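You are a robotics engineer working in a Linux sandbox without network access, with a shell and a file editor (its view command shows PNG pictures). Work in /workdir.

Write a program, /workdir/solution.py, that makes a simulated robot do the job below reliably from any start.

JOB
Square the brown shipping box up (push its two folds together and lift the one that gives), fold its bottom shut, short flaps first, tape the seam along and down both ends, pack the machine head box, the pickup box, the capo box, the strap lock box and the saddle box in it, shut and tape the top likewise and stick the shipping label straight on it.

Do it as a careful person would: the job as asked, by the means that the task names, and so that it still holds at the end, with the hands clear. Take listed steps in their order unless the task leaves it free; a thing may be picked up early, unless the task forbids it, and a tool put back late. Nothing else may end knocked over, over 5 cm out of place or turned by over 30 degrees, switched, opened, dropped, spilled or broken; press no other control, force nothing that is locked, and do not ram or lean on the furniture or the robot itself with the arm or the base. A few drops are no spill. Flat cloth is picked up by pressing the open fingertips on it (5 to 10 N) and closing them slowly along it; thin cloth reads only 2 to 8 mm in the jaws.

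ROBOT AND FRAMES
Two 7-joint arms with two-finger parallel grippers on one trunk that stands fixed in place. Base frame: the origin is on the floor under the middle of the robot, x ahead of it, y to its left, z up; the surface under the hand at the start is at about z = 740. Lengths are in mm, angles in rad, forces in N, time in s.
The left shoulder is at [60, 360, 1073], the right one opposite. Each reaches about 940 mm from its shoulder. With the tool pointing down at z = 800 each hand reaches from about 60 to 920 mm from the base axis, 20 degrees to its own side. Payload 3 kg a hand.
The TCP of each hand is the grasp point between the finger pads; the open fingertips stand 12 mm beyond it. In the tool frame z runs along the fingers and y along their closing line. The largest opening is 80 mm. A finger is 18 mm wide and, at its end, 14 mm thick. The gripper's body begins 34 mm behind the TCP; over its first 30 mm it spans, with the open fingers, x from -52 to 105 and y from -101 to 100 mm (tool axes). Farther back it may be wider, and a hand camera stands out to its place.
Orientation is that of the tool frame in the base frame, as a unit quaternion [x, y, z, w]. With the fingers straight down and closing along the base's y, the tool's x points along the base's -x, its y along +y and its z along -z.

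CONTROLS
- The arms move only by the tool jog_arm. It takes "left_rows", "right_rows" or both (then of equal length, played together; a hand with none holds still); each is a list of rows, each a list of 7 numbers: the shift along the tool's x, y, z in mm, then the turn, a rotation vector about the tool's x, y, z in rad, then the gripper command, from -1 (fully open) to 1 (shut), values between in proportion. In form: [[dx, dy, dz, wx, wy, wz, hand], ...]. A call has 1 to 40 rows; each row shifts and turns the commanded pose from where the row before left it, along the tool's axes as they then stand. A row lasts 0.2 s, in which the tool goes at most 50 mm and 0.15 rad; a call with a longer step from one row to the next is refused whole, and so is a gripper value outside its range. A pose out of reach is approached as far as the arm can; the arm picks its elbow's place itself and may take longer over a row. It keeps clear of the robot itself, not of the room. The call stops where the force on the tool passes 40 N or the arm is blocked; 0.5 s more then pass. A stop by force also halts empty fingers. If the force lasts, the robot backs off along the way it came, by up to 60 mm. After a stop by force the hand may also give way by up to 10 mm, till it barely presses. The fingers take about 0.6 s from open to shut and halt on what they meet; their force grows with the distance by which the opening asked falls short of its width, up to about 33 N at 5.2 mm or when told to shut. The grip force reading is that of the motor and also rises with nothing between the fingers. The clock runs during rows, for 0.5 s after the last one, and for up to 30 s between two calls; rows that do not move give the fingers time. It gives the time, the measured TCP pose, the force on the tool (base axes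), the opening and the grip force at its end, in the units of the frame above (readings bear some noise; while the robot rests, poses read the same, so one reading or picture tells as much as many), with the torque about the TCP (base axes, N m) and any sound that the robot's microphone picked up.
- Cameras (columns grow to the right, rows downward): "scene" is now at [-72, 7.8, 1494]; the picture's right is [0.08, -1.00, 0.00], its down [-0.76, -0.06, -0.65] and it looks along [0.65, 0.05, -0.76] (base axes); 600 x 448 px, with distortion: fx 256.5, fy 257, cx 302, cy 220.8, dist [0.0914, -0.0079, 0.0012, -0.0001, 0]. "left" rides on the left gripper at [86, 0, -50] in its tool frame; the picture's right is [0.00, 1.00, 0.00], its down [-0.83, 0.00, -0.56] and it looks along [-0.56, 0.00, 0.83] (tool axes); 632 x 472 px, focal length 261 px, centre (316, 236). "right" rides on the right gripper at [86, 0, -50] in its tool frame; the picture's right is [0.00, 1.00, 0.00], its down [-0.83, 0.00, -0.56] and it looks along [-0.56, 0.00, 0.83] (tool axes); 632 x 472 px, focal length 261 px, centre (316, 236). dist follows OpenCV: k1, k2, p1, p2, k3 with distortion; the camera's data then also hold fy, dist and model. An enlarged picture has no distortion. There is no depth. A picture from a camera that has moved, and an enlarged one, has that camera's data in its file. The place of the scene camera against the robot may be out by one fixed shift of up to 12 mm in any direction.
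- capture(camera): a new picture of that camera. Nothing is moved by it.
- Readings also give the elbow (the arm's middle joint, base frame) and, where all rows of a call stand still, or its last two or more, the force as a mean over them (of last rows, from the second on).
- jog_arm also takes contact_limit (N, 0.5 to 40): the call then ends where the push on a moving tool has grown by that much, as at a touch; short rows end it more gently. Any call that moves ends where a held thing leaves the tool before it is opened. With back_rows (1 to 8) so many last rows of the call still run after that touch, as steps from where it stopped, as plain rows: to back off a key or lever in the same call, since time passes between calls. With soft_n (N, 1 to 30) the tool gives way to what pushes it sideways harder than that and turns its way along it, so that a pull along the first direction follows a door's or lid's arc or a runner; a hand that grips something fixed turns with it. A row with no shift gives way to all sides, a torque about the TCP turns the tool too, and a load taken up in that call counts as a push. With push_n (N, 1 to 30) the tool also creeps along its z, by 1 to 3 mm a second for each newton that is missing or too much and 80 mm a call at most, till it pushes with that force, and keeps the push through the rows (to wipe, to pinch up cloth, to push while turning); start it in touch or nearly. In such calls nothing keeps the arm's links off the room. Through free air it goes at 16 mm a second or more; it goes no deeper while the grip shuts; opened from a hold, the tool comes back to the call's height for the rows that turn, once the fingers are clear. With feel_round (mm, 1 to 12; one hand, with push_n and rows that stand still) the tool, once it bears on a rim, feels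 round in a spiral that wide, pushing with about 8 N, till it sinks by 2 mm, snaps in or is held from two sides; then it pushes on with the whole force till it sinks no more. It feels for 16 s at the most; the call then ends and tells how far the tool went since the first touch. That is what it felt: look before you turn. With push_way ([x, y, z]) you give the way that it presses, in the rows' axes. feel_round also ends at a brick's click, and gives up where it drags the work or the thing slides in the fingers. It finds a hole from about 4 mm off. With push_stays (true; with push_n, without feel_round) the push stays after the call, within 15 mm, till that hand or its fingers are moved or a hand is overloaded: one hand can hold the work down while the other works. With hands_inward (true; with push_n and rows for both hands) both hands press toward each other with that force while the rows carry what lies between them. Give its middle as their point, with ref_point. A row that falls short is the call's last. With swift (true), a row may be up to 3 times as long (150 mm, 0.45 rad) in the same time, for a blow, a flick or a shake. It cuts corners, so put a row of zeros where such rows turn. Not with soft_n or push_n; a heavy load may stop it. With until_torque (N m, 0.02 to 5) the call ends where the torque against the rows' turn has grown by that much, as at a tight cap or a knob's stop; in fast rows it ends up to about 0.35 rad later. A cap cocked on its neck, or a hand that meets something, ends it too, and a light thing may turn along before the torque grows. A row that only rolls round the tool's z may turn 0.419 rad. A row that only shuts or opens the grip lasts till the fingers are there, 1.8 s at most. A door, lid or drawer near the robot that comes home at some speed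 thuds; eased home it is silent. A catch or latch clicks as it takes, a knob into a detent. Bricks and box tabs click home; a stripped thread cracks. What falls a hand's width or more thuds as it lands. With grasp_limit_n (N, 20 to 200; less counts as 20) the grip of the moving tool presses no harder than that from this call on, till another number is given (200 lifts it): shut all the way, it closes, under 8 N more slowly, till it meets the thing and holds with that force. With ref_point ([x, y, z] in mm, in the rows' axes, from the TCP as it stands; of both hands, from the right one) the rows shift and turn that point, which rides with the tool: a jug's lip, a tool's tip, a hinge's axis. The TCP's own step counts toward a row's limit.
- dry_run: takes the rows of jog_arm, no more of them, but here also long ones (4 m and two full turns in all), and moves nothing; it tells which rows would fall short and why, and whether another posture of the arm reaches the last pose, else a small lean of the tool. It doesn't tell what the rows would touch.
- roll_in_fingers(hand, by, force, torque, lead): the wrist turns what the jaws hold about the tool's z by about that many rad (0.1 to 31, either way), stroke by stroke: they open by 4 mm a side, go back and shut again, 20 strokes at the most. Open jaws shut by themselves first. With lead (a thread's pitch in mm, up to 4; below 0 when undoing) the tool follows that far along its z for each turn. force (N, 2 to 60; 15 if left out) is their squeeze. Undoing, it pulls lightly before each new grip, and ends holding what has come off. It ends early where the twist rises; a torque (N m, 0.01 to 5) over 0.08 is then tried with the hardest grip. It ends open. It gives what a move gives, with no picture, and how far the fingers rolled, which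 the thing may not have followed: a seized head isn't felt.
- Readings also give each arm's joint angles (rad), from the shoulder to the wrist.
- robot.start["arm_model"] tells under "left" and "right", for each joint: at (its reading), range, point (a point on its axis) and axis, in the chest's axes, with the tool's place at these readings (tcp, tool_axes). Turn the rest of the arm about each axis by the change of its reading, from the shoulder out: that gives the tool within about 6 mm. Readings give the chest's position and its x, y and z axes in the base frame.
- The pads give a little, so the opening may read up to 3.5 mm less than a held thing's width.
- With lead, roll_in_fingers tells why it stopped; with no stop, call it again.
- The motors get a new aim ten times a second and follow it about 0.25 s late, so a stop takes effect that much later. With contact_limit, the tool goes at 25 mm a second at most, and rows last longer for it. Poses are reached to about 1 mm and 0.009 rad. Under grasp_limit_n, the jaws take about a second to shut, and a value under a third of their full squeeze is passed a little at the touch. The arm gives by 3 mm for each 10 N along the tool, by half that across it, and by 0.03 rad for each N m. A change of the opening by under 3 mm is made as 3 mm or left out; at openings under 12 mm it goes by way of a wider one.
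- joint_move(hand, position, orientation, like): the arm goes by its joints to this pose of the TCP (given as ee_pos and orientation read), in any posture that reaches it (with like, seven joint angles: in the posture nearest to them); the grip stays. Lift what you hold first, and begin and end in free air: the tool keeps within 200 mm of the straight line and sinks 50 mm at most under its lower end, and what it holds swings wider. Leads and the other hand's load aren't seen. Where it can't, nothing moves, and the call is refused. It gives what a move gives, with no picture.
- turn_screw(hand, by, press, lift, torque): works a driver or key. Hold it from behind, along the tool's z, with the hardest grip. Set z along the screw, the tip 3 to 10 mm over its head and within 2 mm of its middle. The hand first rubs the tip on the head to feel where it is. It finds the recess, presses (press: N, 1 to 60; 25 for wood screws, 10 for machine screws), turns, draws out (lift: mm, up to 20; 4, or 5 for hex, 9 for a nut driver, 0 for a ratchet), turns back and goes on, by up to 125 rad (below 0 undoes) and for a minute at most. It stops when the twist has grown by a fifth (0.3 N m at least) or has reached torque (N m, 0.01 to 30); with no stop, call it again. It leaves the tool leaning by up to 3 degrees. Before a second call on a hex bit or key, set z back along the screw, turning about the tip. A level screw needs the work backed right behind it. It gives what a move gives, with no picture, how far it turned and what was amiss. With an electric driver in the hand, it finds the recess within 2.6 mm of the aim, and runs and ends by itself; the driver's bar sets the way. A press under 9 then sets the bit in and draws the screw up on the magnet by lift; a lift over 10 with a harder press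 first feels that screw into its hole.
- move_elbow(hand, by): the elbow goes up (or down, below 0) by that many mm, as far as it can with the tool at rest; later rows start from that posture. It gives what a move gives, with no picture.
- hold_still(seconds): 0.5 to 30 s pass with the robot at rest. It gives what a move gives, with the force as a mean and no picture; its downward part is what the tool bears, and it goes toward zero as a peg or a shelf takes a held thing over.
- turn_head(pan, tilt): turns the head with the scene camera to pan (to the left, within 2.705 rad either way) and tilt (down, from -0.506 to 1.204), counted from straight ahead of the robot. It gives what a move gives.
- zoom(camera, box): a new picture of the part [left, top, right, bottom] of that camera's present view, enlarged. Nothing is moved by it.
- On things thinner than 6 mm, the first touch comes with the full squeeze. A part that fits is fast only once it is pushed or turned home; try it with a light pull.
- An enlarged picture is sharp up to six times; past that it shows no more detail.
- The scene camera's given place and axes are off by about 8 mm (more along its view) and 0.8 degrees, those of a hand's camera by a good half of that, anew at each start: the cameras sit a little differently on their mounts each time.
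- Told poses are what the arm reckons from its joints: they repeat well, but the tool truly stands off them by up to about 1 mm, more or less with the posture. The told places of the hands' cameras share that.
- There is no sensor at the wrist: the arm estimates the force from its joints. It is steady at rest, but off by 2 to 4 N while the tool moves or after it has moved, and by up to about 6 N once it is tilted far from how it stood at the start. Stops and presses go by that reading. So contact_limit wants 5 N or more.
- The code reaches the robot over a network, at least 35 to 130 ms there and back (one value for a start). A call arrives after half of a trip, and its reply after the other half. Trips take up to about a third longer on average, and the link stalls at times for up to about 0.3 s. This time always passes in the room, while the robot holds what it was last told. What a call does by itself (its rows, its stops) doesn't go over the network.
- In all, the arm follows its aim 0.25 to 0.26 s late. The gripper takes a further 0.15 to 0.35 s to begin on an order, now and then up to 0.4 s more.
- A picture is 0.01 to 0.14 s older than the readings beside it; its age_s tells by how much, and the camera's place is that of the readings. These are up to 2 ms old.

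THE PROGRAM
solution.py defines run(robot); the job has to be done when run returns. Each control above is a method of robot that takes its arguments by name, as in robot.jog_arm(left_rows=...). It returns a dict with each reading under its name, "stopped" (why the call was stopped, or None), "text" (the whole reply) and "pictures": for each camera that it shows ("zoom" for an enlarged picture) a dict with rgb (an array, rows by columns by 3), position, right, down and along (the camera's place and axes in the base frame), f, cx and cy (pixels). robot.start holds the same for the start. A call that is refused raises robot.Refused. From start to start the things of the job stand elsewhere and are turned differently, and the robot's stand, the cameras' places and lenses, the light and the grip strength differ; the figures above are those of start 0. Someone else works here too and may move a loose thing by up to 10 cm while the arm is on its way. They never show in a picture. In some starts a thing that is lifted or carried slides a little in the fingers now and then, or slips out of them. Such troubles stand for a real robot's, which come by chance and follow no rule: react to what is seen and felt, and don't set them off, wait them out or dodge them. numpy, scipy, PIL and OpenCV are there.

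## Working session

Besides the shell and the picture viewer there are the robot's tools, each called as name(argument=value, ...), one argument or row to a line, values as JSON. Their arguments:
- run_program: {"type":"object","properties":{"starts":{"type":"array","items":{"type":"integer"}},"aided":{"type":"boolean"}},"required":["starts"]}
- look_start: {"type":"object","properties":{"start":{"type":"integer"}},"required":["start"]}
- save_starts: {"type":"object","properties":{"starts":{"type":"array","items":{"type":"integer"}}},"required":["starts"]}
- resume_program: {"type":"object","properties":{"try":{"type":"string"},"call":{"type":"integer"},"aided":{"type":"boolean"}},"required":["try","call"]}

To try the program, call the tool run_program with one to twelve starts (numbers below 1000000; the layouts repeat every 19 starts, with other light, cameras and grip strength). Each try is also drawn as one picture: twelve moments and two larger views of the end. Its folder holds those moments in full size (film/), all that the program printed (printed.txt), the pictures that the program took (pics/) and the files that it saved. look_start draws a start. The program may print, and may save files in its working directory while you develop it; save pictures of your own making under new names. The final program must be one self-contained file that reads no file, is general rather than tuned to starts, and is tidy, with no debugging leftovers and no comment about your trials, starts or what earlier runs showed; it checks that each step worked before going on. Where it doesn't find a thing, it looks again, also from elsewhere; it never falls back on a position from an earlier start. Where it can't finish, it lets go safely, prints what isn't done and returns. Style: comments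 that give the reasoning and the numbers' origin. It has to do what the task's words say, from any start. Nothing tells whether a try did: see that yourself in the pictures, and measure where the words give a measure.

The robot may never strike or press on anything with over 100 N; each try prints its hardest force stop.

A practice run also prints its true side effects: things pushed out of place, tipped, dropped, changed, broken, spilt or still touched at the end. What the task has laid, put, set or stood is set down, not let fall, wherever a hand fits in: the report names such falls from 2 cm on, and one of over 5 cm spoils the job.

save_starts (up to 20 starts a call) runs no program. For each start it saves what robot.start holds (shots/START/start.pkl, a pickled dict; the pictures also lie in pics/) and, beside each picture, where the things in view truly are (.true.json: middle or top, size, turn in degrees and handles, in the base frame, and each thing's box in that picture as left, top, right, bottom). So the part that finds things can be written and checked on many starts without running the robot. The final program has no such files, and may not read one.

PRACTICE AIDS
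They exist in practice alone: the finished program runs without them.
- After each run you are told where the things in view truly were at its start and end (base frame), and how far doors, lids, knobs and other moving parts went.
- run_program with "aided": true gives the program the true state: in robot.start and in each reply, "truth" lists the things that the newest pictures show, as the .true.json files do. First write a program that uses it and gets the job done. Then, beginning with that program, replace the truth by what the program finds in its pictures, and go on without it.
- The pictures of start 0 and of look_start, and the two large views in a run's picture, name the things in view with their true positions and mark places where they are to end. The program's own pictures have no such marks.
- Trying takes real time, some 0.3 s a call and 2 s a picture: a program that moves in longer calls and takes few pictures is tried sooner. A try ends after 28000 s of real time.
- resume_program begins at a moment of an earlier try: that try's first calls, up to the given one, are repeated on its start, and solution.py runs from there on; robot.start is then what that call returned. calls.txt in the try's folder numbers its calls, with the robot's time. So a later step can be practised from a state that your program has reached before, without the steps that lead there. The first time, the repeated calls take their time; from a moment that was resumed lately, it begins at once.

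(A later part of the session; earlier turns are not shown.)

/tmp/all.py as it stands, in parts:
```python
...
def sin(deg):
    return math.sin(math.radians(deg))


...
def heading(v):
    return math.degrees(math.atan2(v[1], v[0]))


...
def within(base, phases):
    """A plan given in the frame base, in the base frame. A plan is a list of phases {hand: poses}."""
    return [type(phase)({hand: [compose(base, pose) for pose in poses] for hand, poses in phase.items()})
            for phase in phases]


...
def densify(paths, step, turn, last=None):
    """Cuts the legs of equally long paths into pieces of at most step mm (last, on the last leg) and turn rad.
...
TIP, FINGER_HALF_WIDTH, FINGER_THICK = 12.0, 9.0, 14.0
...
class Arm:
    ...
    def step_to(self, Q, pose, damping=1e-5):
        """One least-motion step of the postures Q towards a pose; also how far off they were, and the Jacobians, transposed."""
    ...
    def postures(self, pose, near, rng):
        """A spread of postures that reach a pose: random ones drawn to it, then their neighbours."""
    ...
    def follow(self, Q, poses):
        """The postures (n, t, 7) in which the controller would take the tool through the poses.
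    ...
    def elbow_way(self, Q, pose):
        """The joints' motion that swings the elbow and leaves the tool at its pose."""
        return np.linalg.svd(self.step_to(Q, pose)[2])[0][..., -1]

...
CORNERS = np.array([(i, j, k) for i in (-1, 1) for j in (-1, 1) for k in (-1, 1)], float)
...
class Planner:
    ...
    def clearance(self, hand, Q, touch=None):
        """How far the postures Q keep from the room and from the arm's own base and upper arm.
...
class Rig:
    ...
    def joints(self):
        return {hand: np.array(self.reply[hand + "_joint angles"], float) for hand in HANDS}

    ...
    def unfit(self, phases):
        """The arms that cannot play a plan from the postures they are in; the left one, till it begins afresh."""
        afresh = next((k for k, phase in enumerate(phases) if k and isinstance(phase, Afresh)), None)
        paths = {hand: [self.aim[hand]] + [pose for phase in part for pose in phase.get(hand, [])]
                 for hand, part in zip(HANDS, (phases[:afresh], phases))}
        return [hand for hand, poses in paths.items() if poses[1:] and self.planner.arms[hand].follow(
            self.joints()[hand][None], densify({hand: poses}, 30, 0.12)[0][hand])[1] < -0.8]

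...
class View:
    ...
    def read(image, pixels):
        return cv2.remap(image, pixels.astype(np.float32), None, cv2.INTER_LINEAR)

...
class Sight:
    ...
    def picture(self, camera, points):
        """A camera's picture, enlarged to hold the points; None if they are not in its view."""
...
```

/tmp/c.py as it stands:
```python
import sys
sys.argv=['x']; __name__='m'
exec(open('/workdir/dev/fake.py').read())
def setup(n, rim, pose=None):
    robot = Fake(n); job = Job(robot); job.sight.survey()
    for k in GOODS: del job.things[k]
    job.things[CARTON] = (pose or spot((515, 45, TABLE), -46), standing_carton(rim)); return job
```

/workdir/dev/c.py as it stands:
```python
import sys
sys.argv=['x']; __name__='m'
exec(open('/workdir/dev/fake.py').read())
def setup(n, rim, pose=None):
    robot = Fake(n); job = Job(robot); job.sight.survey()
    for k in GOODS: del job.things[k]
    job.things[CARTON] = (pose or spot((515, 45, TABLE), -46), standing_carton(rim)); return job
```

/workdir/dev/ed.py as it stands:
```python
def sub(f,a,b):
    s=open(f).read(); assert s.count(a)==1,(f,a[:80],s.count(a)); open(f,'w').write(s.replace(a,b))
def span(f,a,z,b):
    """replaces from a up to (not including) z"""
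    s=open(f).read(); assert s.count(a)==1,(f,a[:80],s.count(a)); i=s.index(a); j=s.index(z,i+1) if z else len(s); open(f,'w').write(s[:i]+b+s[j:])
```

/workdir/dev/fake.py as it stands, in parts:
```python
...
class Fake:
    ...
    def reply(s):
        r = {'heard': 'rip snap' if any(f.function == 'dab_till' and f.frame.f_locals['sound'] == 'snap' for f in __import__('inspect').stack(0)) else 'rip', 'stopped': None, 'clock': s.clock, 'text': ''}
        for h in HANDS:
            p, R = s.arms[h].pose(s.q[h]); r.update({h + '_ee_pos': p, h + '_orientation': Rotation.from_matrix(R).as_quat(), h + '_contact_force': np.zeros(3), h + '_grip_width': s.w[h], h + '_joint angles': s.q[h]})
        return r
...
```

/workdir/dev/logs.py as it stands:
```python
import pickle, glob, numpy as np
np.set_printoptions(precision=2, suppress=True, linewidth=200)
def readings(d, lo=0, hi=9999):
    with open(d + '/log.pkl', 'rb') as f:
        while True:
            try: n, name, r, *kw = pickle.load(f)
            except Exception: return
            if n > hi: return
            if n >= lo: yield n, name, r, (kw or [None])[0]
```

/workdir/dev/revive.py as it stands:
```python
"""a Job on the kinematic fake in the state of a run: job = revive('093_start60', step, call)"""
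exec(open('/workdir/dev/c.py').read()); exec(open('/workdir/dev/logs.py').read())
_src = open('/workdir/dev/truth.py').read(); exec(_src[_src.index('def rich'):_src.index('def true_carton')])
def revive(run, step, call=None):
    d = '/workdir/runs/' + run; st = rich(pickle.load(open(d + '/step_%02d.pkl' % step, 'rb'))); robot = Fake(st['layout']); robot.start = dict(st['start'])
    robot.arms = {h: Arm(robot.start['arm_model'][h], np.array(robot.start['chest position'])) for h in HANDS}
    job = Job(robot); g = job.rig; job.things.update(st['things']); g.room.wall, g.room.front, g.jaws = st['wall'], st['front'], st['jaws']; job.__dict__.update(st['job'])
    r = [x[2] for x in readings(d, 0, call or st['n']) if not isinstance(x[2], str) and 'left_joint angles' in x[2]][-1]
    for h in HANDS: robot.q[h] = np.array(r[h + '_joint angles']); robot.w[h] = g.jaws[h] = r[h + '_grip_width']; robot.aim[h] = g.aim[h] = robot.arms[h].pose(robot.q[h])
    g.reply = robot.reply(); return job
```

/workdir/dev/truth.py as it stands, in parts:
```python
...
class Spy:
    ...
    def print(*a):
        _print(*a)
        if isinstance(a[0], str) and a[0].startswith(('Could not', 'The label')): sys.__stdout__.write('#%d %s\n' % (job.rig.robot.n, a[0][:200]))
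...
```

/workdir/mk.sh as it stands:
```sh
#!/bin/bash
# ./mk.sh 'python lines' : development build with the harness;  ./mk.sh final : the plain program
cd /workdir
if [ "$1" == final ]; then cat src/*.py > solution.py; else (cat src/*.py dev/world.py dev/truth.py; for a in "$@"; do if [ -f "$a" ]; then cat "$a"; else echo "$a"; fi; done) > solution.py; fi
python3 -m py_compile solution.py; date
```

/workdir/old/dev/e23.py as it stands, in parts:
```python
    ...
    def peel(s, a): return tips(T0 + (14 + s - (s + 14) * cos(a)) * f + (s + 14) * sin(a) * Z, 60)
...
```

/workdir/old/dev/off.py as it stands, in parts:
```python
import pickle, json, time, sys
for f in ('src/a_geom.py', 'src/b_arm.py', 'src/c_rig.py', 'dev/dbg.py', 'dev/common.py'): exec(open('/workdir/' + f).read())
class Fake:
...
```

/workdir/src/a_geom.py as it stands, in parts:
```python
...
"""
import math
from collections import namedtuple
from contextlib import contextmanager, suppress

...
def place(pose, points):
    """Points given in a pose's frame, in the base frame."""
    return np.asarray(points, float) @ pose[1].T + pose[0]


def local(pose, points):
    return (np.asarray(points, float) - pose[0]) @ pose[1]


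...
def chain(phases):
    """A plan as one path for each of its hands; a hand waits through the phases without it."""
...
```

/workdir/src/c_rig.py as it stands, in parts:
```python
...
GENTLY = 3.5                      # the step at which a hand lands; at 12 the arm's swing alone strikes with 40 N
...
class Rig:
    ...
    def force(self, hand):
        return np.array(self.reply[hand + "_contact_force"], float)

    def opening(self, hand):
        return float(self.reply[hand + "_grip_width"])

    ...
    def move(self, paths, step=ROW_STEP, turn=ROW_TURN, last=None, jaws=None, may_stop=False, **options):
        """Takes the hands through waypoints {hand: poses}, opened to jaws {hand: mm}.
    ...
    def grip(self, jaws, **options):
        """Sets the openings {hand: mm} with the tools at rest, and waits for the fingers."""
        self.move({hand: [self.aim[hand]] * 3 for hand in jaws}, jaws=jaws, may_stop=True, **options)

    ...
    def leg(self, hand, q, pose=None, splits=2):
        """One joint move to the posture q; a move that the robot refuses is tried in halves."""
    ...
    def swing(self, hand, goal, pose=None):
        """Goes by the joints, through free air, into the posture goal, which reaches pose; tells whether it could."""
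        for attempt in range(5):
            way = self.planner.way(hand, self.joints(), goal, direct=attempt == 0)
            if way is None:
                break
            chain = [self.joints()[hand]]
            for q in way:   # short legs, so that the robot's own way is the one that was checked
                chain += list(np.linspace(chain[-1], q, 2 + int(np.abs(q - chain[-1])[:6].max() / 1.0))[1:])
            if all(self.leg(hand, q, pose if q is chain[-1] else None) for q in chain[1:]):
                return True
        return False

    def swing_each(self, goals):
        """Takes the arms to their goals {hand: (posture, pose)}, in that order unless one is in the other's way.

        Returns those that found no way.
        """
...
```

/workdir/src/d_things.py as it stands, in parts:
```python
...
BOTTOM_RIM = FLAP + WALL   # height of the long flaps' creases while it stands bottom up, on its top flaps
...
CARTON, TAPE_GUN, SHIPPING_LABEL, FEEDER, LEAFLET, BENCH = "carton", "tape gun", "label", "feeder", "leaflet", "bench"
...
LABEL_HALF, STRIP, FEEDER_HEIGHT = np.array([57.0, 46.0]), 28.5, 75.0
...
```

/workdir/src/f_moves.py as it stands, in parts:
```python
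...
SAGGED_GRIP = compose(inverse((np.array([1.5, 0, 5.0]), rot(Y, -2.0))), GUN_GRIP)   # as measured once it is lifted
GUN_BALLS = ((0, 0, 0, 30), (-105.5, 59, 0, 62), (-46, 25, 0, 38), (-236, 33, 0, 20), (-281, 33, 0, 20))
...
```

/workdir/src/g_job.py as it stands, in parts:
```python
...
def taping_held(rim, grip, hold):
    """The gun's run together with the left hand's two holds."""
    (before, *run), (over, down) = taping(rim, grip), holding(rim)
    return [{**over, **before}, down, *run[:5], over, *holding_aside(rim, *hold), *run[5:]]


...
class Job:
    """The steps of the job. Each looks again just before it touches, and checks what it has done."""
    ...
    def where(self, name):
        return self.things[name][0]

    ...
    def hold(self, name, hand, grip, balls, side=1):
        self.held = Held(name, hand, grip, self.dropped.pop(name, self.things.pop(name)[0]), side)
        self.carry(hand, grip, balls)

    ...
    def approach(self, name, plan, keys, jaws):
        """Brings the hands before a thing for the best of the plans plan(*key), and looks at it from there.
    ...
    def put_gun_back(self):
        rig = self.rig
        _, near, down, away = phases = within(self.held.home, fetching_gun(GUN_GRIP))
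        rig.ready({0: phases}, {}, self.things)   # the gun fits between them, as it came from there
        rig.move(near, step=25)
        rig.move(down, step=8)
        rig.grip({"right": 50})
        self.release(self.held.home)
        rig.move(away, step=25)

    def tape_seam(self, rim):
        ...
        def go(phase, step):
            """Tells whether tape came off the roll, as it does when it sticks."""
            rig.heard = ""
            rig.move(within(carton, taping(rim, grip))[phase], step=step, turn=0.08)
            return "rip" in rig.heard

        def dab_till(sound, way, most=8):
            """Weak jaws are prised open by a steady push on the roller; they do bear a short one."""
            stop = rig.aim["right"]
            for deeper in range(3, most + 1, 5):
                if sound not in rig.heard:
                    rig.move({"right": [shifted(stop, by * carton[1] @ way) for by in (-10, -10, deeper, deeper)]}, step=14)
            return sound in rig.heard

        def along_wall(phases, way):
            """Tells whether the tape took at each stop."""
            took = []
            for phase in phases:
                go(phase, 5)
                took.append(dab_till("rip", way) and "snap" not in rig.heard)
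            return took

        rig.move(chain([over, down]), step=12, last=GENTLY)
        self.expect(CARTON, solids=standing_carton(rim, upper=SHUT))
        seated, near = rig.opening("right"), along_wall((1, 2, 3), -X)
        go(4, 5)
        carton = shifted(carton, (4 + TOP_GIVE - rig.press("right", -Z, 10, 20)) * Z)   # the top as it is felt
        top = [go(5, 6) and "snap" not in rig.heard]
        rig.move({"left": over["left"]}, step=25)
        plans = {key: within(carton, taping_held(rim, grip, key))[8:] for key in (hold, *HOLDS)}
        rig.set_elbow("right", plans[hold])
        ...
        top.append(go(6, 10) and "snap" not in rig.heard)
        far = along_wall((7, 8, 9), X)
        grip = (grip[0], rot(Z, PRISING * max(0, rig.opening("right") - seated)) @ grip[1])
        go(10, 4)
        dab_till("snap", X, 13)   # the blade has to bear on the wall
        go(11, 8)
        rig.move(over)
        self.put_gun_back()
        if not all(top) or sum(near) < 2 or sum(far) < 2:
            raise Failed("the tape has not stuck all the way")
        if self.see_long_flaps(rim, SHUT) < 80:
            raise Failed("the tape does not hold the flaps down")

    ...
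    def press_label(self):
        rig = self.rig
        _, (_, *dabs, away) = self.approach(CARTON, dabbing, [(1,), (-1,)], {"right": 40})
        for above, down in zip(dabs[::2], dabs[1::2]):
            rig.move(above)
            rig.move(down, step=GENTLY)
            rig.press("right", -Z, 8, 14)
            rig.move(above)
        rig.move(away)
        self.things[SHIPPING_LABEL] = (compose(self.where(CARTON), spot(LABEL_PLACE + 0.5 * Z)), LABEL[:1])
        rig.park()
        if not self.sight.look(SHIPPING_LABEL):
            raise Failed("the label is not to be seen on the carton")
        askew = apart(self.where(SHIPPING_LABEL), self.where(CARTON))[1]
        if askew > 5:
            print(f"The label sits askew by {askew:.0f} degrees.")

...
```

```bash
cd /workdir; cat > /tmp/t.py <<'E'
exec(open('/workdir/dev/revive.py').read())
job=revive('093_start60',6,176); g=job.rig; job.hold(TAPE_GUN,'right',SAGGED_GRIP,GUN_BALLS)
ph=within(job.where(CARTON),taping_held(BOTTOM_RIM,SAGGED_GRIP,(0,40)))
print(job.where(CARTON)[0], heading(job.where(CARTON)[1][:,0]), 'unfit',g.unfit(ph))
arm=g.planner.arms['right']; poses,legs=densify({'right':[ph[0]['right'][0]]+[p for x in ph for p in x.get('right',[])]},30,0.12); poses=poses['right']
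def terms(q):
    tr,res=arm.follow(q[None],poses); tr=tr[0]; m=np.minimum(tr-arm.low,arm.high-tr); i,j=np.unravel_index(m.argmin(),m.shape)
    ease=[np.sqrt(abs(np.linalg.eigvalsh(J[0].T@J[0])[0])) for J in (arm.step_to(t[None],p)[2] for t,p in zip(tr,poses))]
    return '%s res %.2f margin %.2f j%d@%d ease %.3f@%d jump %.2f q4 %.2f end %s'%(tr[0],res[0],m.min(),j+1,i,min(ease),np.argmin(ease),np.abs(np.diff(tr,axis=0)).max(),(arm.high[3]+.16*np.sin(tr[:,4])-tr[:,3]).min(),tr[-1])
q=g.joints()['right']; w=arm.elbow_way(q[None],poses[0])[0]; w*=np.sign(w[1]); print(len(poses),w)
for s in (-.9,-.6,-.45,-.3,-.15,-.07,0,.07,.15,.3):
    x=q.copy()
    for _ in range(10):
        u=arm.elbow_way(x[None],poses[0])[0]; u*=np.sign(u@w); x=arm.follow((x+u*s/10)[None],poses[:1])[0][0,0]
    print('%.2f'%s,terms(x))
print('all'); Q=arm.postures(poses[0],q,g.planner.rng); tr,res=arm.follow(Q,poses); k=np.argsort(-res)[:60]; k=k[res[k]>-.5]
for i in k[np.argsort(Q[k,0])][::3]: print(Q[i],'%.2f'%res[i],'room %.0f'%g.planner.clearance('right',tr[i],[CARTON]).min())
E
python3 /tmp/t.py
```

```text
[519.26  42.99 740.  ] -42.76695043425869 unfit ['right']
45 [-0.04  0.44  0.21 -0.1  -0.7   0.35  0.38]
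-0.90 [-0.97  1.21  1.36  2.05 -0.46  0.04 -0.36] res -8.99 margin -0.96 j6@36 ease 0.042@16 jump 0.26 q4 0.57 end [ 0.76  0.73  0.86  1.93  1.01 -1.29 -1.6 ]
-0.60 [-0.98  1.27  1.36  2.02 -0.69  0.07 -0.18] res -8.95 margin -0.95 j6@36 ease 0.049@16 jump 0.27 q4 0.56 end [ 0.78  0.72  0.84  1.93  1.02 -1.28 -1.59]
-0.45 [-0.98  1.31  1.36  2.01 -0.8   0.09 -0.1 ] res -8.91 margin -0.95 j6@36 ease 0.054@16 jump 0.27 q4 0.56 end [ 0.78  0.71  0.83  1.93  1.02 -1.28 -1.59]
-0.30 [-0.99  1.35  1.38  1.99 -0.92  0.12 -0.02] res -8.87 margin -0.94 j6@36 ease 0.059@16 jump 0.28 q4 0.56 end [ 0.8   0.7   0.81  1.94  1.03 -1.27 -1.58]
-0.15 [-0.99  1.4   1.4   1.98 -1.03  0.16  0.05] res -8.80 margin -0.94 j6@36 ease 0.064@16 jump 0.28 q4 0.56 end [ 0.81  0.69  0.79  1.94  1.04 -1.26 -1.57]
-0.07 [-1.    1.43  1.41  1.97 -1.09  0.18  0.09] res -8.75 margin -0.93 j6@36 ease 0.052@10 jump 0.28 q4 0.56 end [ 0.82  0.68  0.78  1.94  1.04 -1.25 -1.57]
0.00 [-1.    1.46  1.42  1.96 -1.14  0.21  0.12] res -45.62 margin -0.93 j6@36 ease 0.039@9 jump 0.31 q4 0.56 end [ 0.82  0.68  0.78  1.94  1.04 -1.25 -1.57]
0.07 [-1.    1.49  1.44  1.95 -1.18  0.23  0.14] res 0.06 margin 0.23 j2@0 ease 0.049@9 jump 0.32 q4 0.61 end [ 0.05  0.46  1.32  2.21 -2.13  1.07  1.45]
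0.15 [-1.01  1.53  1.46  1.95 -1.24  0.26  0.17] res 0.63 margin 0.20 j2@0 ease 0.075@9 jump 0.18 q4 0.60 end [ 0.02  0.5   1.36  2.22 -2.15  1.1   1.43]
0.30 [-1.01  1.61  1.5   1.94 -1.33  0.33  0.2 ] res -0.02 margin 0.12 j2@0 ease 0.115@3 jump 0.13 q4 0.58 end [-0.02  0.63  1.43  2.23 -2.2   1.19  1.37]
all
[-2.03 -0.63  2.04  1.97  2.05  1.19 -1.56] 0.05 room -48
```

```bash
cd /workdir; grep -B3 -A2 "NOTE.*force" runs/093_start68/trace.txt | cut -c1-170; echo ---62; sed -n '/== step 16 /,$p' runs/093_start62/trace.txt | head -22 | cut -c1-170; echo ---73;  sed -n '/== step 15 /,$p' runs/093_start73/trace.txt | sed -n '8,60p' | cut -c1-150 | grep -v "look\|REFUSED\|posture" | awk '{ if ($0 ~ /NOTE/) print "      ", $4, $5, $6, $7, $8, $9; else print substr($0,7,28), substr($0,47) }' | sed '/Could not/q'
```

```text
   look #61 saddle box slr share 0.92 of 918 moved [-0.4  1.5] -0.3  ERR [-0.9  0.6] 0.4  3s
   145 #62 move(chain([over, near]))          l F[-0.4  0.6  1.7] d[ 0.4 -0.3  0.6] T-0.10 w74.1
   147 #63 move(down, contact_limit=8)        l F[-0.3 -0.2  0.2] d[0.1 0.1 0.3] T-0.13 w74.1
   NOTE #64 jog_arm ['stopped in row 1 (left hand): the force on the tool passed its limit at 40 N (the readings are from after the stop); the commanded pose is now the m
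   148 #64 in_line = take({hand: box.width},  l F[-0.4  0.7  1. ] d[0. 0. 0.] T-0.23 w46.8
   149 #65 move(lift, step=25)                l F[-0.5 -0.5 -0.9] d[-0.   0.3 -0.4] T-0.02 w46.8
   plan 0 1.5
   163 #68 move(near, step=25)                l F[0.4 0.1 0.6] d[ 0.3  0.5 -0.2] T-0.02 w46.8
   NOTE #69 jog_arm ["stopped in row 8 (left hand): the force on the tool changed by as much as was asked; the commanded pose now lies on the row's line, as far along as 
   166 #69 move(down, step=4, contact_limit=6 l F[ 0.  -0.1  0.6] d[0. 0. 0.] T0.05 w46.5
   167 #70 grip({hand: self.goods[name].width l F[ 0.  -0.1  0.6] d[0. 0. 0.] T0.03 w67.6
--
   plan (1, 0) 0.8
   look #425 carton slr share 0.92 of 1356 moved [-0.1  0.2] 0.0  ERR [0.2 1. ] 0.1 BOX [449.0, -13.0, 792.0] y133.0 t90 fbf:90.1 lbf:89.8 lw:89.5 rw:89.5 4s
   701 #426 move(chain([over, near]), step=15) l F[-0.1 -0.3 -0.8] d[ 0.  -0.2  0.5] T-0.08 w40.8
   NOTE #427 jog_arm ["stopped in row 3 (left hand): the force on the tool changed by as much as was asked; the commanded pose now lies on the row's line, as far along as
   702 #427 move(down, step=4, contact_limit=5 l F[-1.   0.3 -1.5] d[0. 0. 0.] T-0.30 w40.8
   704 #428 grip({hand: box.width + 10})       l F[-1.   0.3 -0.9] d[ 0.   0.  -0.2] T-0.29 w51.7
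---62
== step 16 at call 622, clock 1037, real 2208: lay the label on it
   plan (1,) 1.5
  1047 #627 key = self.ready({key: within(befo r F[0.3 0.9 0.8] d[ 0.4 -0.2  0. ] T0.13 w39.9
   look #630 label slr share 0.89 of 3261 moved [ 1.  -1.3] -1.0  ERR [0.4 0.2] -0.3  3s
  1050 #631 move(chain([over, under]), step=20 r F[0.1 1.  1.3] d[-0.1 -0.9 -1.3] T-0.02 w39.9
  1051 #632 move(pinch, step=4, jaws={"right": r F[-1.6  1.2  1.5] d[ 0.3 -0.4 -0.6] T-0.17 w20.3
  1053 #633 grip({"right": 12})                r F[-1.6  1.1  1.5] d[ 0.2 -0.4 -0.6] T-0.16 w13.3
  1054 #634 grip({"right": 0})                 r F[0.1 3.1 9.2] d[0.7 0.4 3.9] T0.02 w2.1
   NOTE #635 jog_arm ['stopped in row 5 (right hand): the force on the tool passed its limit at 40 N (the readings are from after the stop); the commanded pose is now the
  1056 #635 move(peel, step=5)                 r F[-0.2  2.6  5.5] d[0. 0. 0.] T-0.01 w0.0
Could not lay the label on it: stopped in row 5 (right hand): the force on the tool passed its limit at 40 N (the readings are from after the stop); the commanded pose is
   plan (1,) 1.5
  1072 #645 key = self.ready({key: within(befo r F[-0.2  1.6  1.2] d[ 0.3  0.3 -0.1] T-0.00 w39.9
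   look #648 label UNSEEN ['scene', 'left', 'right']
   look #652 label UNSEEN ['scene']
   look #653 label UNSEEN ['scene']
   look #654 label UNSEEN ['scene']
   plan (0, 25) 1.5
   look #658 label UNSEEN ['left']
   look #659 label UNSEEN ['left']
   look #660 label UNSEEN ['left']
   plan (0, 25) 1.5
---73
 #501 move(lift, step=20)     r F[ 1.1 -0.8 -5.6] d[ 0.4 -0.2  0.5] T0.52 w22.1
n (0, 40) -0.2 
d #514 tape gun shift [-0.9  urn [ 0.   0.2 -0. ] ERR [-0.3  0.9  0.5]
 #515 move(chain([over, down  l F[-2.2  2.  16.4] d[0.1 1.1 4.8] T-0.05 w79.0 | r F[ 0.2  1.2 -6.3] d[ 0.2 -0.2  0.4] T-0.00 w22.1
       ['heard: rip, snap, rip']  
 #516 seated, near = opening  l F[-2.3  2.3 15.9] d[0.  1.  4.6] T-0.04 w79.2 | r F[ 4.5 -5.4 -6.6] d[ 2.5 -3.1  0.3] T-0.94 w22.6
       ['heard: snap, rip']   
 #517 seated, near = opening  l F[-2.7  2.2 16.1] d[0.  1.  4.5] T-0.05 w79.2 | r F[ 3.3 -2.9 -8.5] d[ 2.1 -2.2 -0.7] T-0.89 w22.7
       ['heard: rip']    
 #518 seated, near = opening  l F[-2.2  2.  15.7] d[0.  1.  4.5] T-0.06 w79.2 | r F[ 4.7 -4.1 -6.9] d[ 2.2 -2.  -1. ] T-0.93 w22.7
       ['heard: rip']    
 #519 go(4, 5)                l F[-1.9  1.9 15.7] d[0.  1.1 4.5] T-0.04 w79.4 | r F[ 0.3  2.8 -6.7] d[ 0.1  0.7 -0.1] T0.15 w22.1
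 #520 carton = shifted(carto  l F[-2.1  1.8 15.8] d[0.  1.1 4.5] T-0.04 w79.4 | r F[ 0.   2.8 -7.2] d[ 0.1  0.7 -0.5] T0.07 w22.1
 #521 carton = shifted(carto  l F[-2.2  2.  15.8] d[0.  1.1 4.5] T-0.06 w79.4 | r F[ 0.5  2.6 -6.3] d[ 0.4  0.7 -0.1] T0.11 w22.1
 #522 carton = shifted(carto  l F[-1.8  1.8 15.5] d[0.  1.1 4.5] T-0.04 w79.4 | r F[ 1.1  1.1 -0.4] d[0.1 0.8 1.2] T0.11 w22.1
 #523 carton = shifted(carto  l F[-1.7  2.  15.2] d[0.  1.1 4.4] T-0.04 w79.4 | r F[1.1 1.6 1.9] d[-0.1  0.6  2.5] T0.11 w22.1
       ['heard: rip, rip']   
 #524 top = [go(5, 6) and "s  l F[-1.2  1.7 14.7] d[0.  1.1 4.3] T-0.07 w79.4 | r F[0.8 2.  2.5] d[ 0.4 -0.7  2.6] T0.15 w22.1
 #525 move({"left": over["le  l F[-0.8  0.2  0.7] d[-0.2 -0.1  0.3] T-0.10 w80.0
n (0, 40) -0.3 
 #530 move(down, step=15, la  l F[-7.4  3.  17.6] d[-0.2  0.8  6.7] T-0.30 w80.0
       ['heard: rip, rip, rip, rip'] 
 #531 top.append(go(6, 10) a  l F[-7.1  2.5 17.7] d[-0.2  0.7  6.7] T-0.28 w80.0 | r F[-0.5  2.3 -4.3] d[-0.1 -0.1  0.9] T0.19 w21.9
       ['heard: rip']    
 #532 far = along_wall((7, 8  l F[-7.   2.7 18.2] d[-0.1  0.6  6.7] T-0.30 w80.0 | r F[-2.7  6.8 -5.4] d[-2.3  2.5  0.9] T0.56 w22.1
       ['heard: rip']    
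 #533 far = along_wall((7, 8  l F[-7.   2.2 18. ] d[0.  0.6 6.7] T-0.27 w80.0 | r F[-1.8  5.  -6.4] d[-2.6  2.4  1.2] T0.51 w22.1
       ['heard: rip']    
 #534 far = along_wall((7, 8  l F[-6.9  2.2 18.2] d[0.  0.6 6.7] T-0.28 w80.0 | r F[-1.3  6.4 -5.9] d[-2.3  2.7  0.9] T0.51 w22.1
 #535 go(10, 4)               l F[-4.7  1.5 18.2] d[0.4 0.2 6.8] T-0.20 w80.0 | r F[ 0.3  2.1 -7.1] d[-0.5  0.3  0.6] T0.34 w22.1
       ['heard: snap']    
 #536 move({"right": [shifte  l F[-5.6  1.6 18.3] d[0.4 0.2 6.8] T-0.22 w80.0 | r F[-1.3  3.6 -5.2] d[-1.5  1.7  0.6] T0.56 w22.1
 #537 go(11, 8)               l F[-4.5  0.  17.6] d[0.5 0.2 6.8] T-0.15 w80.0 | r F[ 1.3  2.  -5.8] d[0.4 0.2 0.5] T0.42 w22.1
 #538 move(over)              l F[-1.1 -1.9  2.6] d[-0.2  0.7  0.8] T-0.18 w80.0 | r F[ 0.1  2.5 -5.8] d[0.8 1.  0.7] T0.33 w22.1
n 0 1.5 
 #545 move(near, step=25)     r F[ 1.6 -0.7 -5.3] d[-0.3  0.4  0. ] T0.53 w22.1
 #546 move(down, step=8)      r F[ 1.  -0.2  3.2] d[0.2 0.6 2. ] T0.66 w22.1
 #547 grip({"right": 50})     r F[2.5 1.2 4. ] d[0.3 0.4 3.1] T0.44 w49.9
 #548 move(away, step=25)     r F[ 0.5  0.8 -1.4] d[-0.4 -0.3 -0.6] T0.32 w49.9
not tape its top: the tape h  all the way.
n () 1.5 
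 #560 move(chain([over, near  r F[ 0.8  1.2 -0.8] d[0.3 0.4 0.5] T0.15 w49.9
 #561 move(down, contact_lim  r F[0.1 0.2 1.3] d[0.2 0.4 2. ] T0.21 w49.9
 #562 if not take({"right":   r F[1.  0.6 0.4] d[-0.1  0.1  1.5] T0.13 w22.1
 #563 move(lift, step=20)     r F[-0.3  0.3 -5. ] d[ 0.4 -0.5  0.1] T0.44 w22.1
n (0, 40) -0.3 
```

```bash
cd /workdir; for d in runs/09[23]_start*; do grep -q "== step 16" $d/trace.txt && echo "${d:5} $(sed -n '/== step 16 /,$p' $d/trace.txt | awk '/look #.* label/ && !l {l=1; match($0,/ERR [^]]*\] [-0-9.]*/); printf "%s ", substr($0,RSTART,RLENGTH)} /plan \(-?1,\)/ && !p {p=1; printf "%s ", $2} /grip\(\{"right": 0\}\)/ && !g {g=1; printf "%s || ", substr($0,50)} /move\(peel/ && !q {q=1; printf "%s", substr($0,50)}')"; done; cat dev/looks.py | head -3; python3 dev/looks.py 093_62:630
```

```text
092_start60 (1,) ERR [ 0. -0.] 0.1 F[ 8.1  1.1 10.9] d[3.2 0.6 5.2] T-0.32 w0.2 || F[-1.   2.5 -0.7] d[ 0.7  0.3 -0.7] T-0.20 w0.2
092_start62 (1,) ERR [0.4 0.6] -0.3 F[2.6 2.  4.5] d[ 0.3 -0.1  2.1] T0.20 w0.3 || F[1.1 2.6 1.7] d[-0.7 -0.8  0. ] T-0.03 w0.3
092_start63 (1,) ERR [ 1.4 -2.3] 0.1 F[ 7.9 -0.5  6.6] d[ 2.6 -0.2  4. ] T-0.38 w3.5 || F[ 2.2 -1.9 -1.5] d[-0.2 -0.3  0. ] T0.16 w0.3
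092_start68 (-1,) ERR [0.3 0.1] 0.1 F[ 2.6 -0.7  2.1] d[ 2.5 -0.3  0.9] T-0.24 w0.5 || F[-0.1 -0.1 -0.6] d[0.3 0.3 0. ] T0.10 w0.5
092_start72 (1,) ERR [-1.  -0.2] -0.2 F[ 1.7 -1.1 -0.7] d[1.2 0.4 0. ] T-0.09 w0.4 || F[ 0.2 -1.3 -2.3] d[0.5 0.5 0.1] T0.02 w0.4
092_start74 (1,) ERR [0.  0.4] 0.0 F[-4.4 -0.2  5.7] d[-0.7  0.4  2. ] T-0.24 w2.9 || F[-2.6 -1.6 -0.2] d[ 0.2 -0.1  0.1] T0.02 w0.0
093_start62 (1,) ERR [0.4 0.2] -0.3 F[0.1 3.1 9.2] d[0.7 0.4 3.9] T0.02 w2.1 || F[-0.2  2.6  5.5] d[0. 0. 0.] T-0.01 w0.0
093_start63 (1,) ERR [ 1.1 -2.2] 0.1 F[-0.2  0.7  5.6] d[ 0.8 -0.   2.7] T0.18 w2.9 || F[ 2.7 -1.3 -1. ] d[ 0.5  0.  -0.7] T0.28 w0.2
093_start68 (1,) ERR [ 1.2 -0.3] -0.0 F[ 6.8 -4.1  6. ] d[ 1.9 -1.   1.3] T-0.15 w0.5 || F[-0.5 -1.4 -0.2] d[-0.4 -0.2 -0.2] T0.05 w0.5
093_start72 (-1,) ERR [-1.1 -0.4] -0.0 F[ 0.4 -2.2 -0.6] d[-0.4  0.2  0. ] T0.05 w0.4 || F[ 0.8 -0.1 -2.6] d[-0.5 -0.6 -0.6] T0.00 w0.4
093_start75 (1,) ERR [0.4 0.2] 0.4 F[-0.2 -0.1  1.3] d[-0.   0.1  0.2] T-0.08 w0.4 || F[-1.1  0.1 -2.4] d[-0.3 -0.2 -0.3] T-0.25 w0.4
"""looks.py run_start:call[:cams] ...: montage of the pictures recorded at those looks"""
import sys, glob, pickle, cv2, numpy as np
tiles = []
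```

View /tmp/m.png

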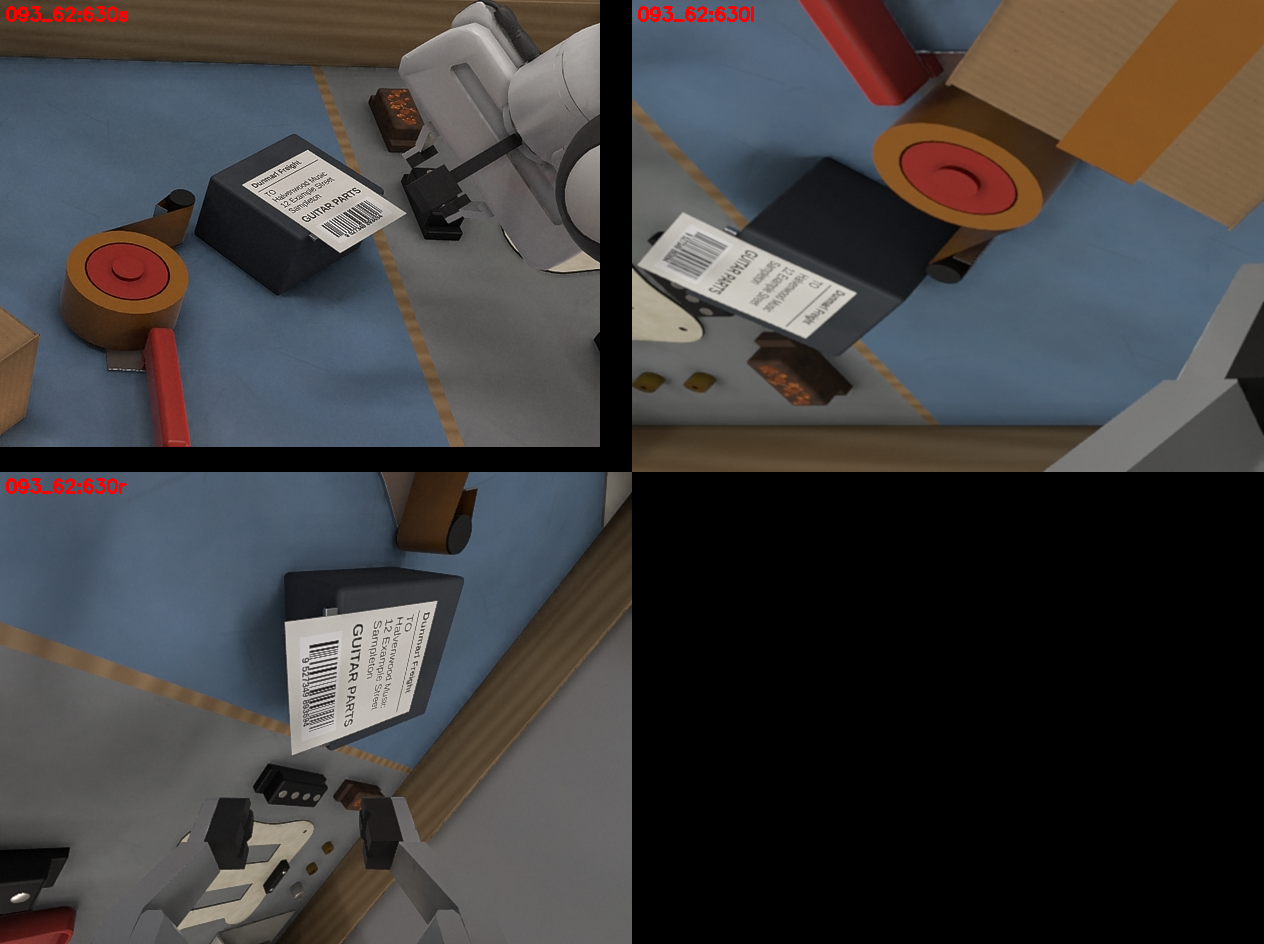

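```bash
cd /workdir; PYTHONPATH=dev python3 - <<'E'
from ed import *
G='src/g_job.py'
sub('src/c_rig.py','''            if all(self.leg(hand, q, pose if q is chain[-1] else None) for q in chain[1:]):
                return True
''','''            if all(self.leg(hand, q, pose if q is chain[-1] else None) for q in chain[1:]):
                # The robot leans towards a posture of its own by some 0.1 rad, more than the longest plans allow.
                # Asked for as much on the other side, it lands on the goal.
                off = goal - self.joints()[hand]
                if pose and 0.03 < np.abs(off).max() < 0.4:
                    self.leg(hand, goal + off, pose, splits=0)
                return True
''')
span(G,'''        def along_wall(phases, way):''','''        rig.move(chain([over, down]), step=12''','''        def along_wall(phases, way):
            """What was heard at each stop, with a "+" where the tape took and a "|" where it snapped."""
            marks = ""
            for phase in phases:
                go(phase, 5)
                dab_till("rip", way)
                marks += re.sub(r"\\++", "+", "".join("+|"[sound == "snap"] for sound in re.findall("rip|snap", rig.heard)))
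            return marks

''')
sub(G,'''        if not all(top) or sum(near) < 2 or sum(far) < 2:
''','''        # Only the piece that runs over the top counts on the walls, and it has to reach two of the stops.
        if not all(top) or not near.endswith("++") or not far.startswith("++"):
''')
sub(G,'''        rig.move(down, step=8)
        rig.grip({"right": 50})''','''        rig.move(down, step=GENTLY)
        rig.grip({"right": 50})''')
sub('src/a_geom.py','import math\n','import math\nimport re\n')
E
cat > /tmp/t.py <<'E'
def peel_test(self):
    rig = self.rig
    _, (over, under, pinch, peel) = self.approach(SHIPPING_LABEL, peeling, [(1,)], {"right": 40})
    lab = self.where(SHIPPING_LABEL); edge = place(lab, (STRIP - LABEL_HALF[0]) * X); tiles = []; TRACE[0] = False
    def show(tag, pic=True):
        print('%-6s tip %s F %s d %s w %.1f %s' % (tag, local((edge, lab[1]), place(rig.aim['right'], TIP * Z)), rig.force('right') @ lab[1], (rig.pose('right')[0] - rig.aim['right'][0]) @ lab[1], rig.opening('right'), rig.reply['stopped'] or ''))
        if pic:
            im = self.sight.picture('left', edge + 45 * CORNERS + 15 * Z)['rgb'].copy(); cv2.putText(im, tag, (5, 30), 0, 1, (255, 0, 0), 2); tiles.append(cv2.resize(im, (420, 314)))
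    rig.move(chain([over, under]), step=20); show('under', False)
    rig.move(pinch, step=4, jaws={"right": 20}); show('pinch')
    rig.grip({"right": 12}); show('12')
    rig.grip({"right": 0}); show('0'); rig.grip({"right": 0}); show('0b')
    for k, pose in enumerate(densify({'right': [rig.aim['right']] + peel['right']}, 5, 1)[0]['right'][:16]):
        rig.move({'right': [pose]}, may_stop=True); show('p%d' % k, k in (1, 3, 4, 7, 12))
    cv2.imwrite('peel.png', np.vstack([np.hstack(tiles[i:i + 3]) for i in (0, 3, 6)])[..., ::-1])
Job.lay_label = peel_test
E
./mk.sh 'FROM=((93,62),16)' 'UNTIL=16' /tmp/t.py
```

```text
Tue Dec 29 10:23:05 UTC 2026
```

resume_program(
  try="runs/093_start62",
  call=622,
  aided=true,
)

```text
start 62: the program ran to its end; ended at 1070 s after 40 calls; force stops 0; side effects: post label is still touched; picture: runs/094_start62/film.png
truly, at the start (base frame, mm): machine head box middle [466.0, 447.0, 759.0], turned 77.0 degrees; brown shipping box inside top [503.0, 169.0, 829.0], turned -111.0 degrees; pickup box middle [367.0, 376.0, 758.0], turned -101.0 degrees; capo box middle [723.0, 410.0, 754.0], turned -135.0 degrees; strap lock box middle [612.0, 436.0, 755.0], turned -180.0 degrees; saddle box middle [782.0, 246.0, 752.0], turned 165.0 degrees; shipping label middle [750.0, -374.0, 815.0], turned -52.0 degrees; brown shipping box back wall middle [484.0, -7.0, 752.0], turned to 178.0 degrees (shut 90.0, open 0.0); brown shipping box back top flap middle [572.0, -40.0, 752.0], turned to 0.0 degrees (shut 90.0, open 0.0); brown shipping box back bottom flap middle [396.0, 26.0, 752.0], turned to 0.0 degrees (shut 90.0, open 0.0); red tape gun middle [602.0, -175.0, 769.0], turned -2.0 degrees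; brown shipping box left bottom flap middle [470.0, 213.0, 749.0], turned to 0.0 degrees (shut 90.0, open 0.0); brown shipping box front top flap middle [633.0, 120.0, 742.0], turned to 0.0 degrees (shut 90.0, open 0.0); brown shipping box left wall middle [555.0, 181.0, 749.0], turned to 2.0 degrees (shut 90.0, open 0.0); brown shipping box front bottom flap middle [456.0, 187.0, 742.0], turned to 0.0 degrees (shut 90.0, open 0.0); brown shipping box left top flap middle [640.0, 149.0, 749.0], turned to 0.0 degrees (shut 90.0, open 0.0)
truly, at the end (base frame, mm): brown shipping box middle [454.0, -16.0, 792.0], turned 134.0 degrees; machine head box middle [467.0, 118.0, 766.0], turned 47.0 degrees; brown shipping box inside top [517.0, 45.0, 748.0], turned 134.0 degrees; pickup box middle [595.0, 1.0, 765.0], turned -135.0 degrees; capo box middle [523.0, 56.0, 757.0], turned -136.0 degrees; strap lock box middle [509.0, 37.0, 786.0], turned 45.0 degrees; saddle box middle [509.0, 37.0, 814.0], turned -136.0 degrees; shipping label middle [780.0, -351.0, 853.0], turned -52.0 degrees; label feeder middle [772.0, -358.0, 777.0], turned -51.0 degrees; bass pickup middle [830.0, -520.0, 753.0], turned -90.0 degrees; red tape gun middle [629.0, -199.0, 769.0], turned -1.0 degrees; rusty bass pickup middle [970.0, -520.0, 753.0], turned -90.0 degrees; bass pickup middle [610.0, -635.0, 753.0], turned -90.0 degrees; bass pickguard middle [841.0, -695.0, 749.0], turned -90.0 degrees; brown shipping box left wall middle [599.0, -38.0, 792.0], turned to 89.8 degrees (shut 90.0, open 0.0); thumb nut middle [1000.0, -640.0, 745.0], turned -180.0 degrees
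truly, parts that move: brown shipping box back wall turns from 90 (shut) to 0 (open) degrees: 178 at the start, 82.4 to 178 on the way, 90.2 at the end; brown shipping box back top flap turns from 90 (shut) to 0 (open) degrees: 0 at the start, -0.4 to 90.3 on the way, 90.3 at the end; brown shipping box back bottom flap turns from 90 (shut) to 0 (open) degrees: 0 at the start, -9.7 to 90.3 on the way, 90 at the end; brown shipping box left bottom flap turns from 90 (shut) to 0 (open) degrees: 0 at the start, 0 to 90.6 on the way, 89.7 at the end; brown shipping box front top flap turns from 90 (shut) to 0 (open) degrees: 0 at the start, -0.6 to 90.3 on the way, 90.2 at the end; brown shipping box left wall turns from 90 (shut) to 0 (open) degrees: 2 at the start, 2 to 97.6 on the way, 89.8 at the end; brown shipping box front bottom flap turns from 90 (shut) to 0 (open) degrees: 0 at the start, -0.1 to 90.3 on the way, 90 at the end; brown shipping box left top flap turns from 90 (shut) to 0 (open) degrees: 0 at the start, -3 to 90 on the way, 90 at the end
```

```bash
cd /workdir; grep "tip \[\|posture" runs/094_start62/trace.txt | cut -c1-130
```

```text
under  tip [-14.   0.   0.] F [0.7 0.3 0.7] d [-0.1 -0.   0.3] w 39.9 
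pinch  tip [-0.8  0.  13.4] F [-0.5  1.9  1.8] d [-0.2 -0.1  0.3] w 19.9 
12     tip [-0.8  0.  13.4] F [-0.5  1.7  1.7] d [-0.  -0.   0.3] w 13.3 
0      tip [-0.8  0.  13.4] F [ 0.9  1.6 10.9] d [ 0.9 -0.   5.3] w 1.8 
0b     tip [-0.8  0.  13.4] F [ 0.1  1.9 12. ] d [ 0.9 -0.   5.5] w 1.8 
p0     tip [-3.4 -0.  14.5] F [ 7.5 -0.6  7.2] d [2.9 0.  3.8] w 1.8 
p1     tip [-5.9 -0.  15.6] F [15.6 -2.2  1.9] d [ 4.4 -0.3  2.4] w 1.8 
p2     tip [-3.8 -0.  19.7] F [ 3.  -1.   5.5] d [ 1.  -1.   3.1] w 0.7 
p3     tip [-1.6 -0.  23.8] F [ 4.8 -1.5  2.1] d [ 1.6 -0.8  1.6] w 0.3 
p4     tip [ 0.5 -0.  27.9] F [0.3 0.9 2.6] d [-0.  -0.2  0.8] w 0.0 
p5     tip [ 2.6  0.  31.9] F [0.9 0.8 0.4] d [-0.1 -0.6 -0.3] w 0.0 
p6     tip [ 4.8 -0.  36. ] F [ 0.5  0.6 -0.5] d [-1.   0.1 -0.2] w 0.0 
p7     tip [ 7.4 -0.  40. ] F [ 1.1  0.9 -0.1] d [-0.6  0.1 -0.7] w 0.0 
p8     tip [10.   0.  44.1] F [-0.5  0.9  0.9] d [-1.  -0.2  0.3] w 0.0 
p9     tip [12.6 -0.  48.1] F [2.1 1.8 0.3] d [ 0.2  0.1 -0.4] w 0.0 
p10    tip [15.2 -0.  52.1] F [1.6 1.4 0.2] d [-0.4 -0.3 -0.4] w 0.0 
p11    tip [17.8 -0.  56.1] F [ 1.1  1.8 -0.2] d [-0.6 -0.6 -0.2] w 0.0 
p12    tip [20.4  0.  60.1] F [ 0.5  1.5 -1.5] d [-0.   0.   0.2] w 0.0 
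p13    tip [23.  -0.  64.1] F [-0.   1.9  0.1] d [-0.5  0.3  0.2] w 0.0 
p14    tip [25.5 -0.  68.4] F [-0.2  0.9 -0.7] d [ 0.1 -0.2  0.2] w 0.0 
p15    tip [28.  -0.  72.7] F [ 0.1  0.8 -0.3] d [-0.3 -0.8  0.1] w 0.0 
```

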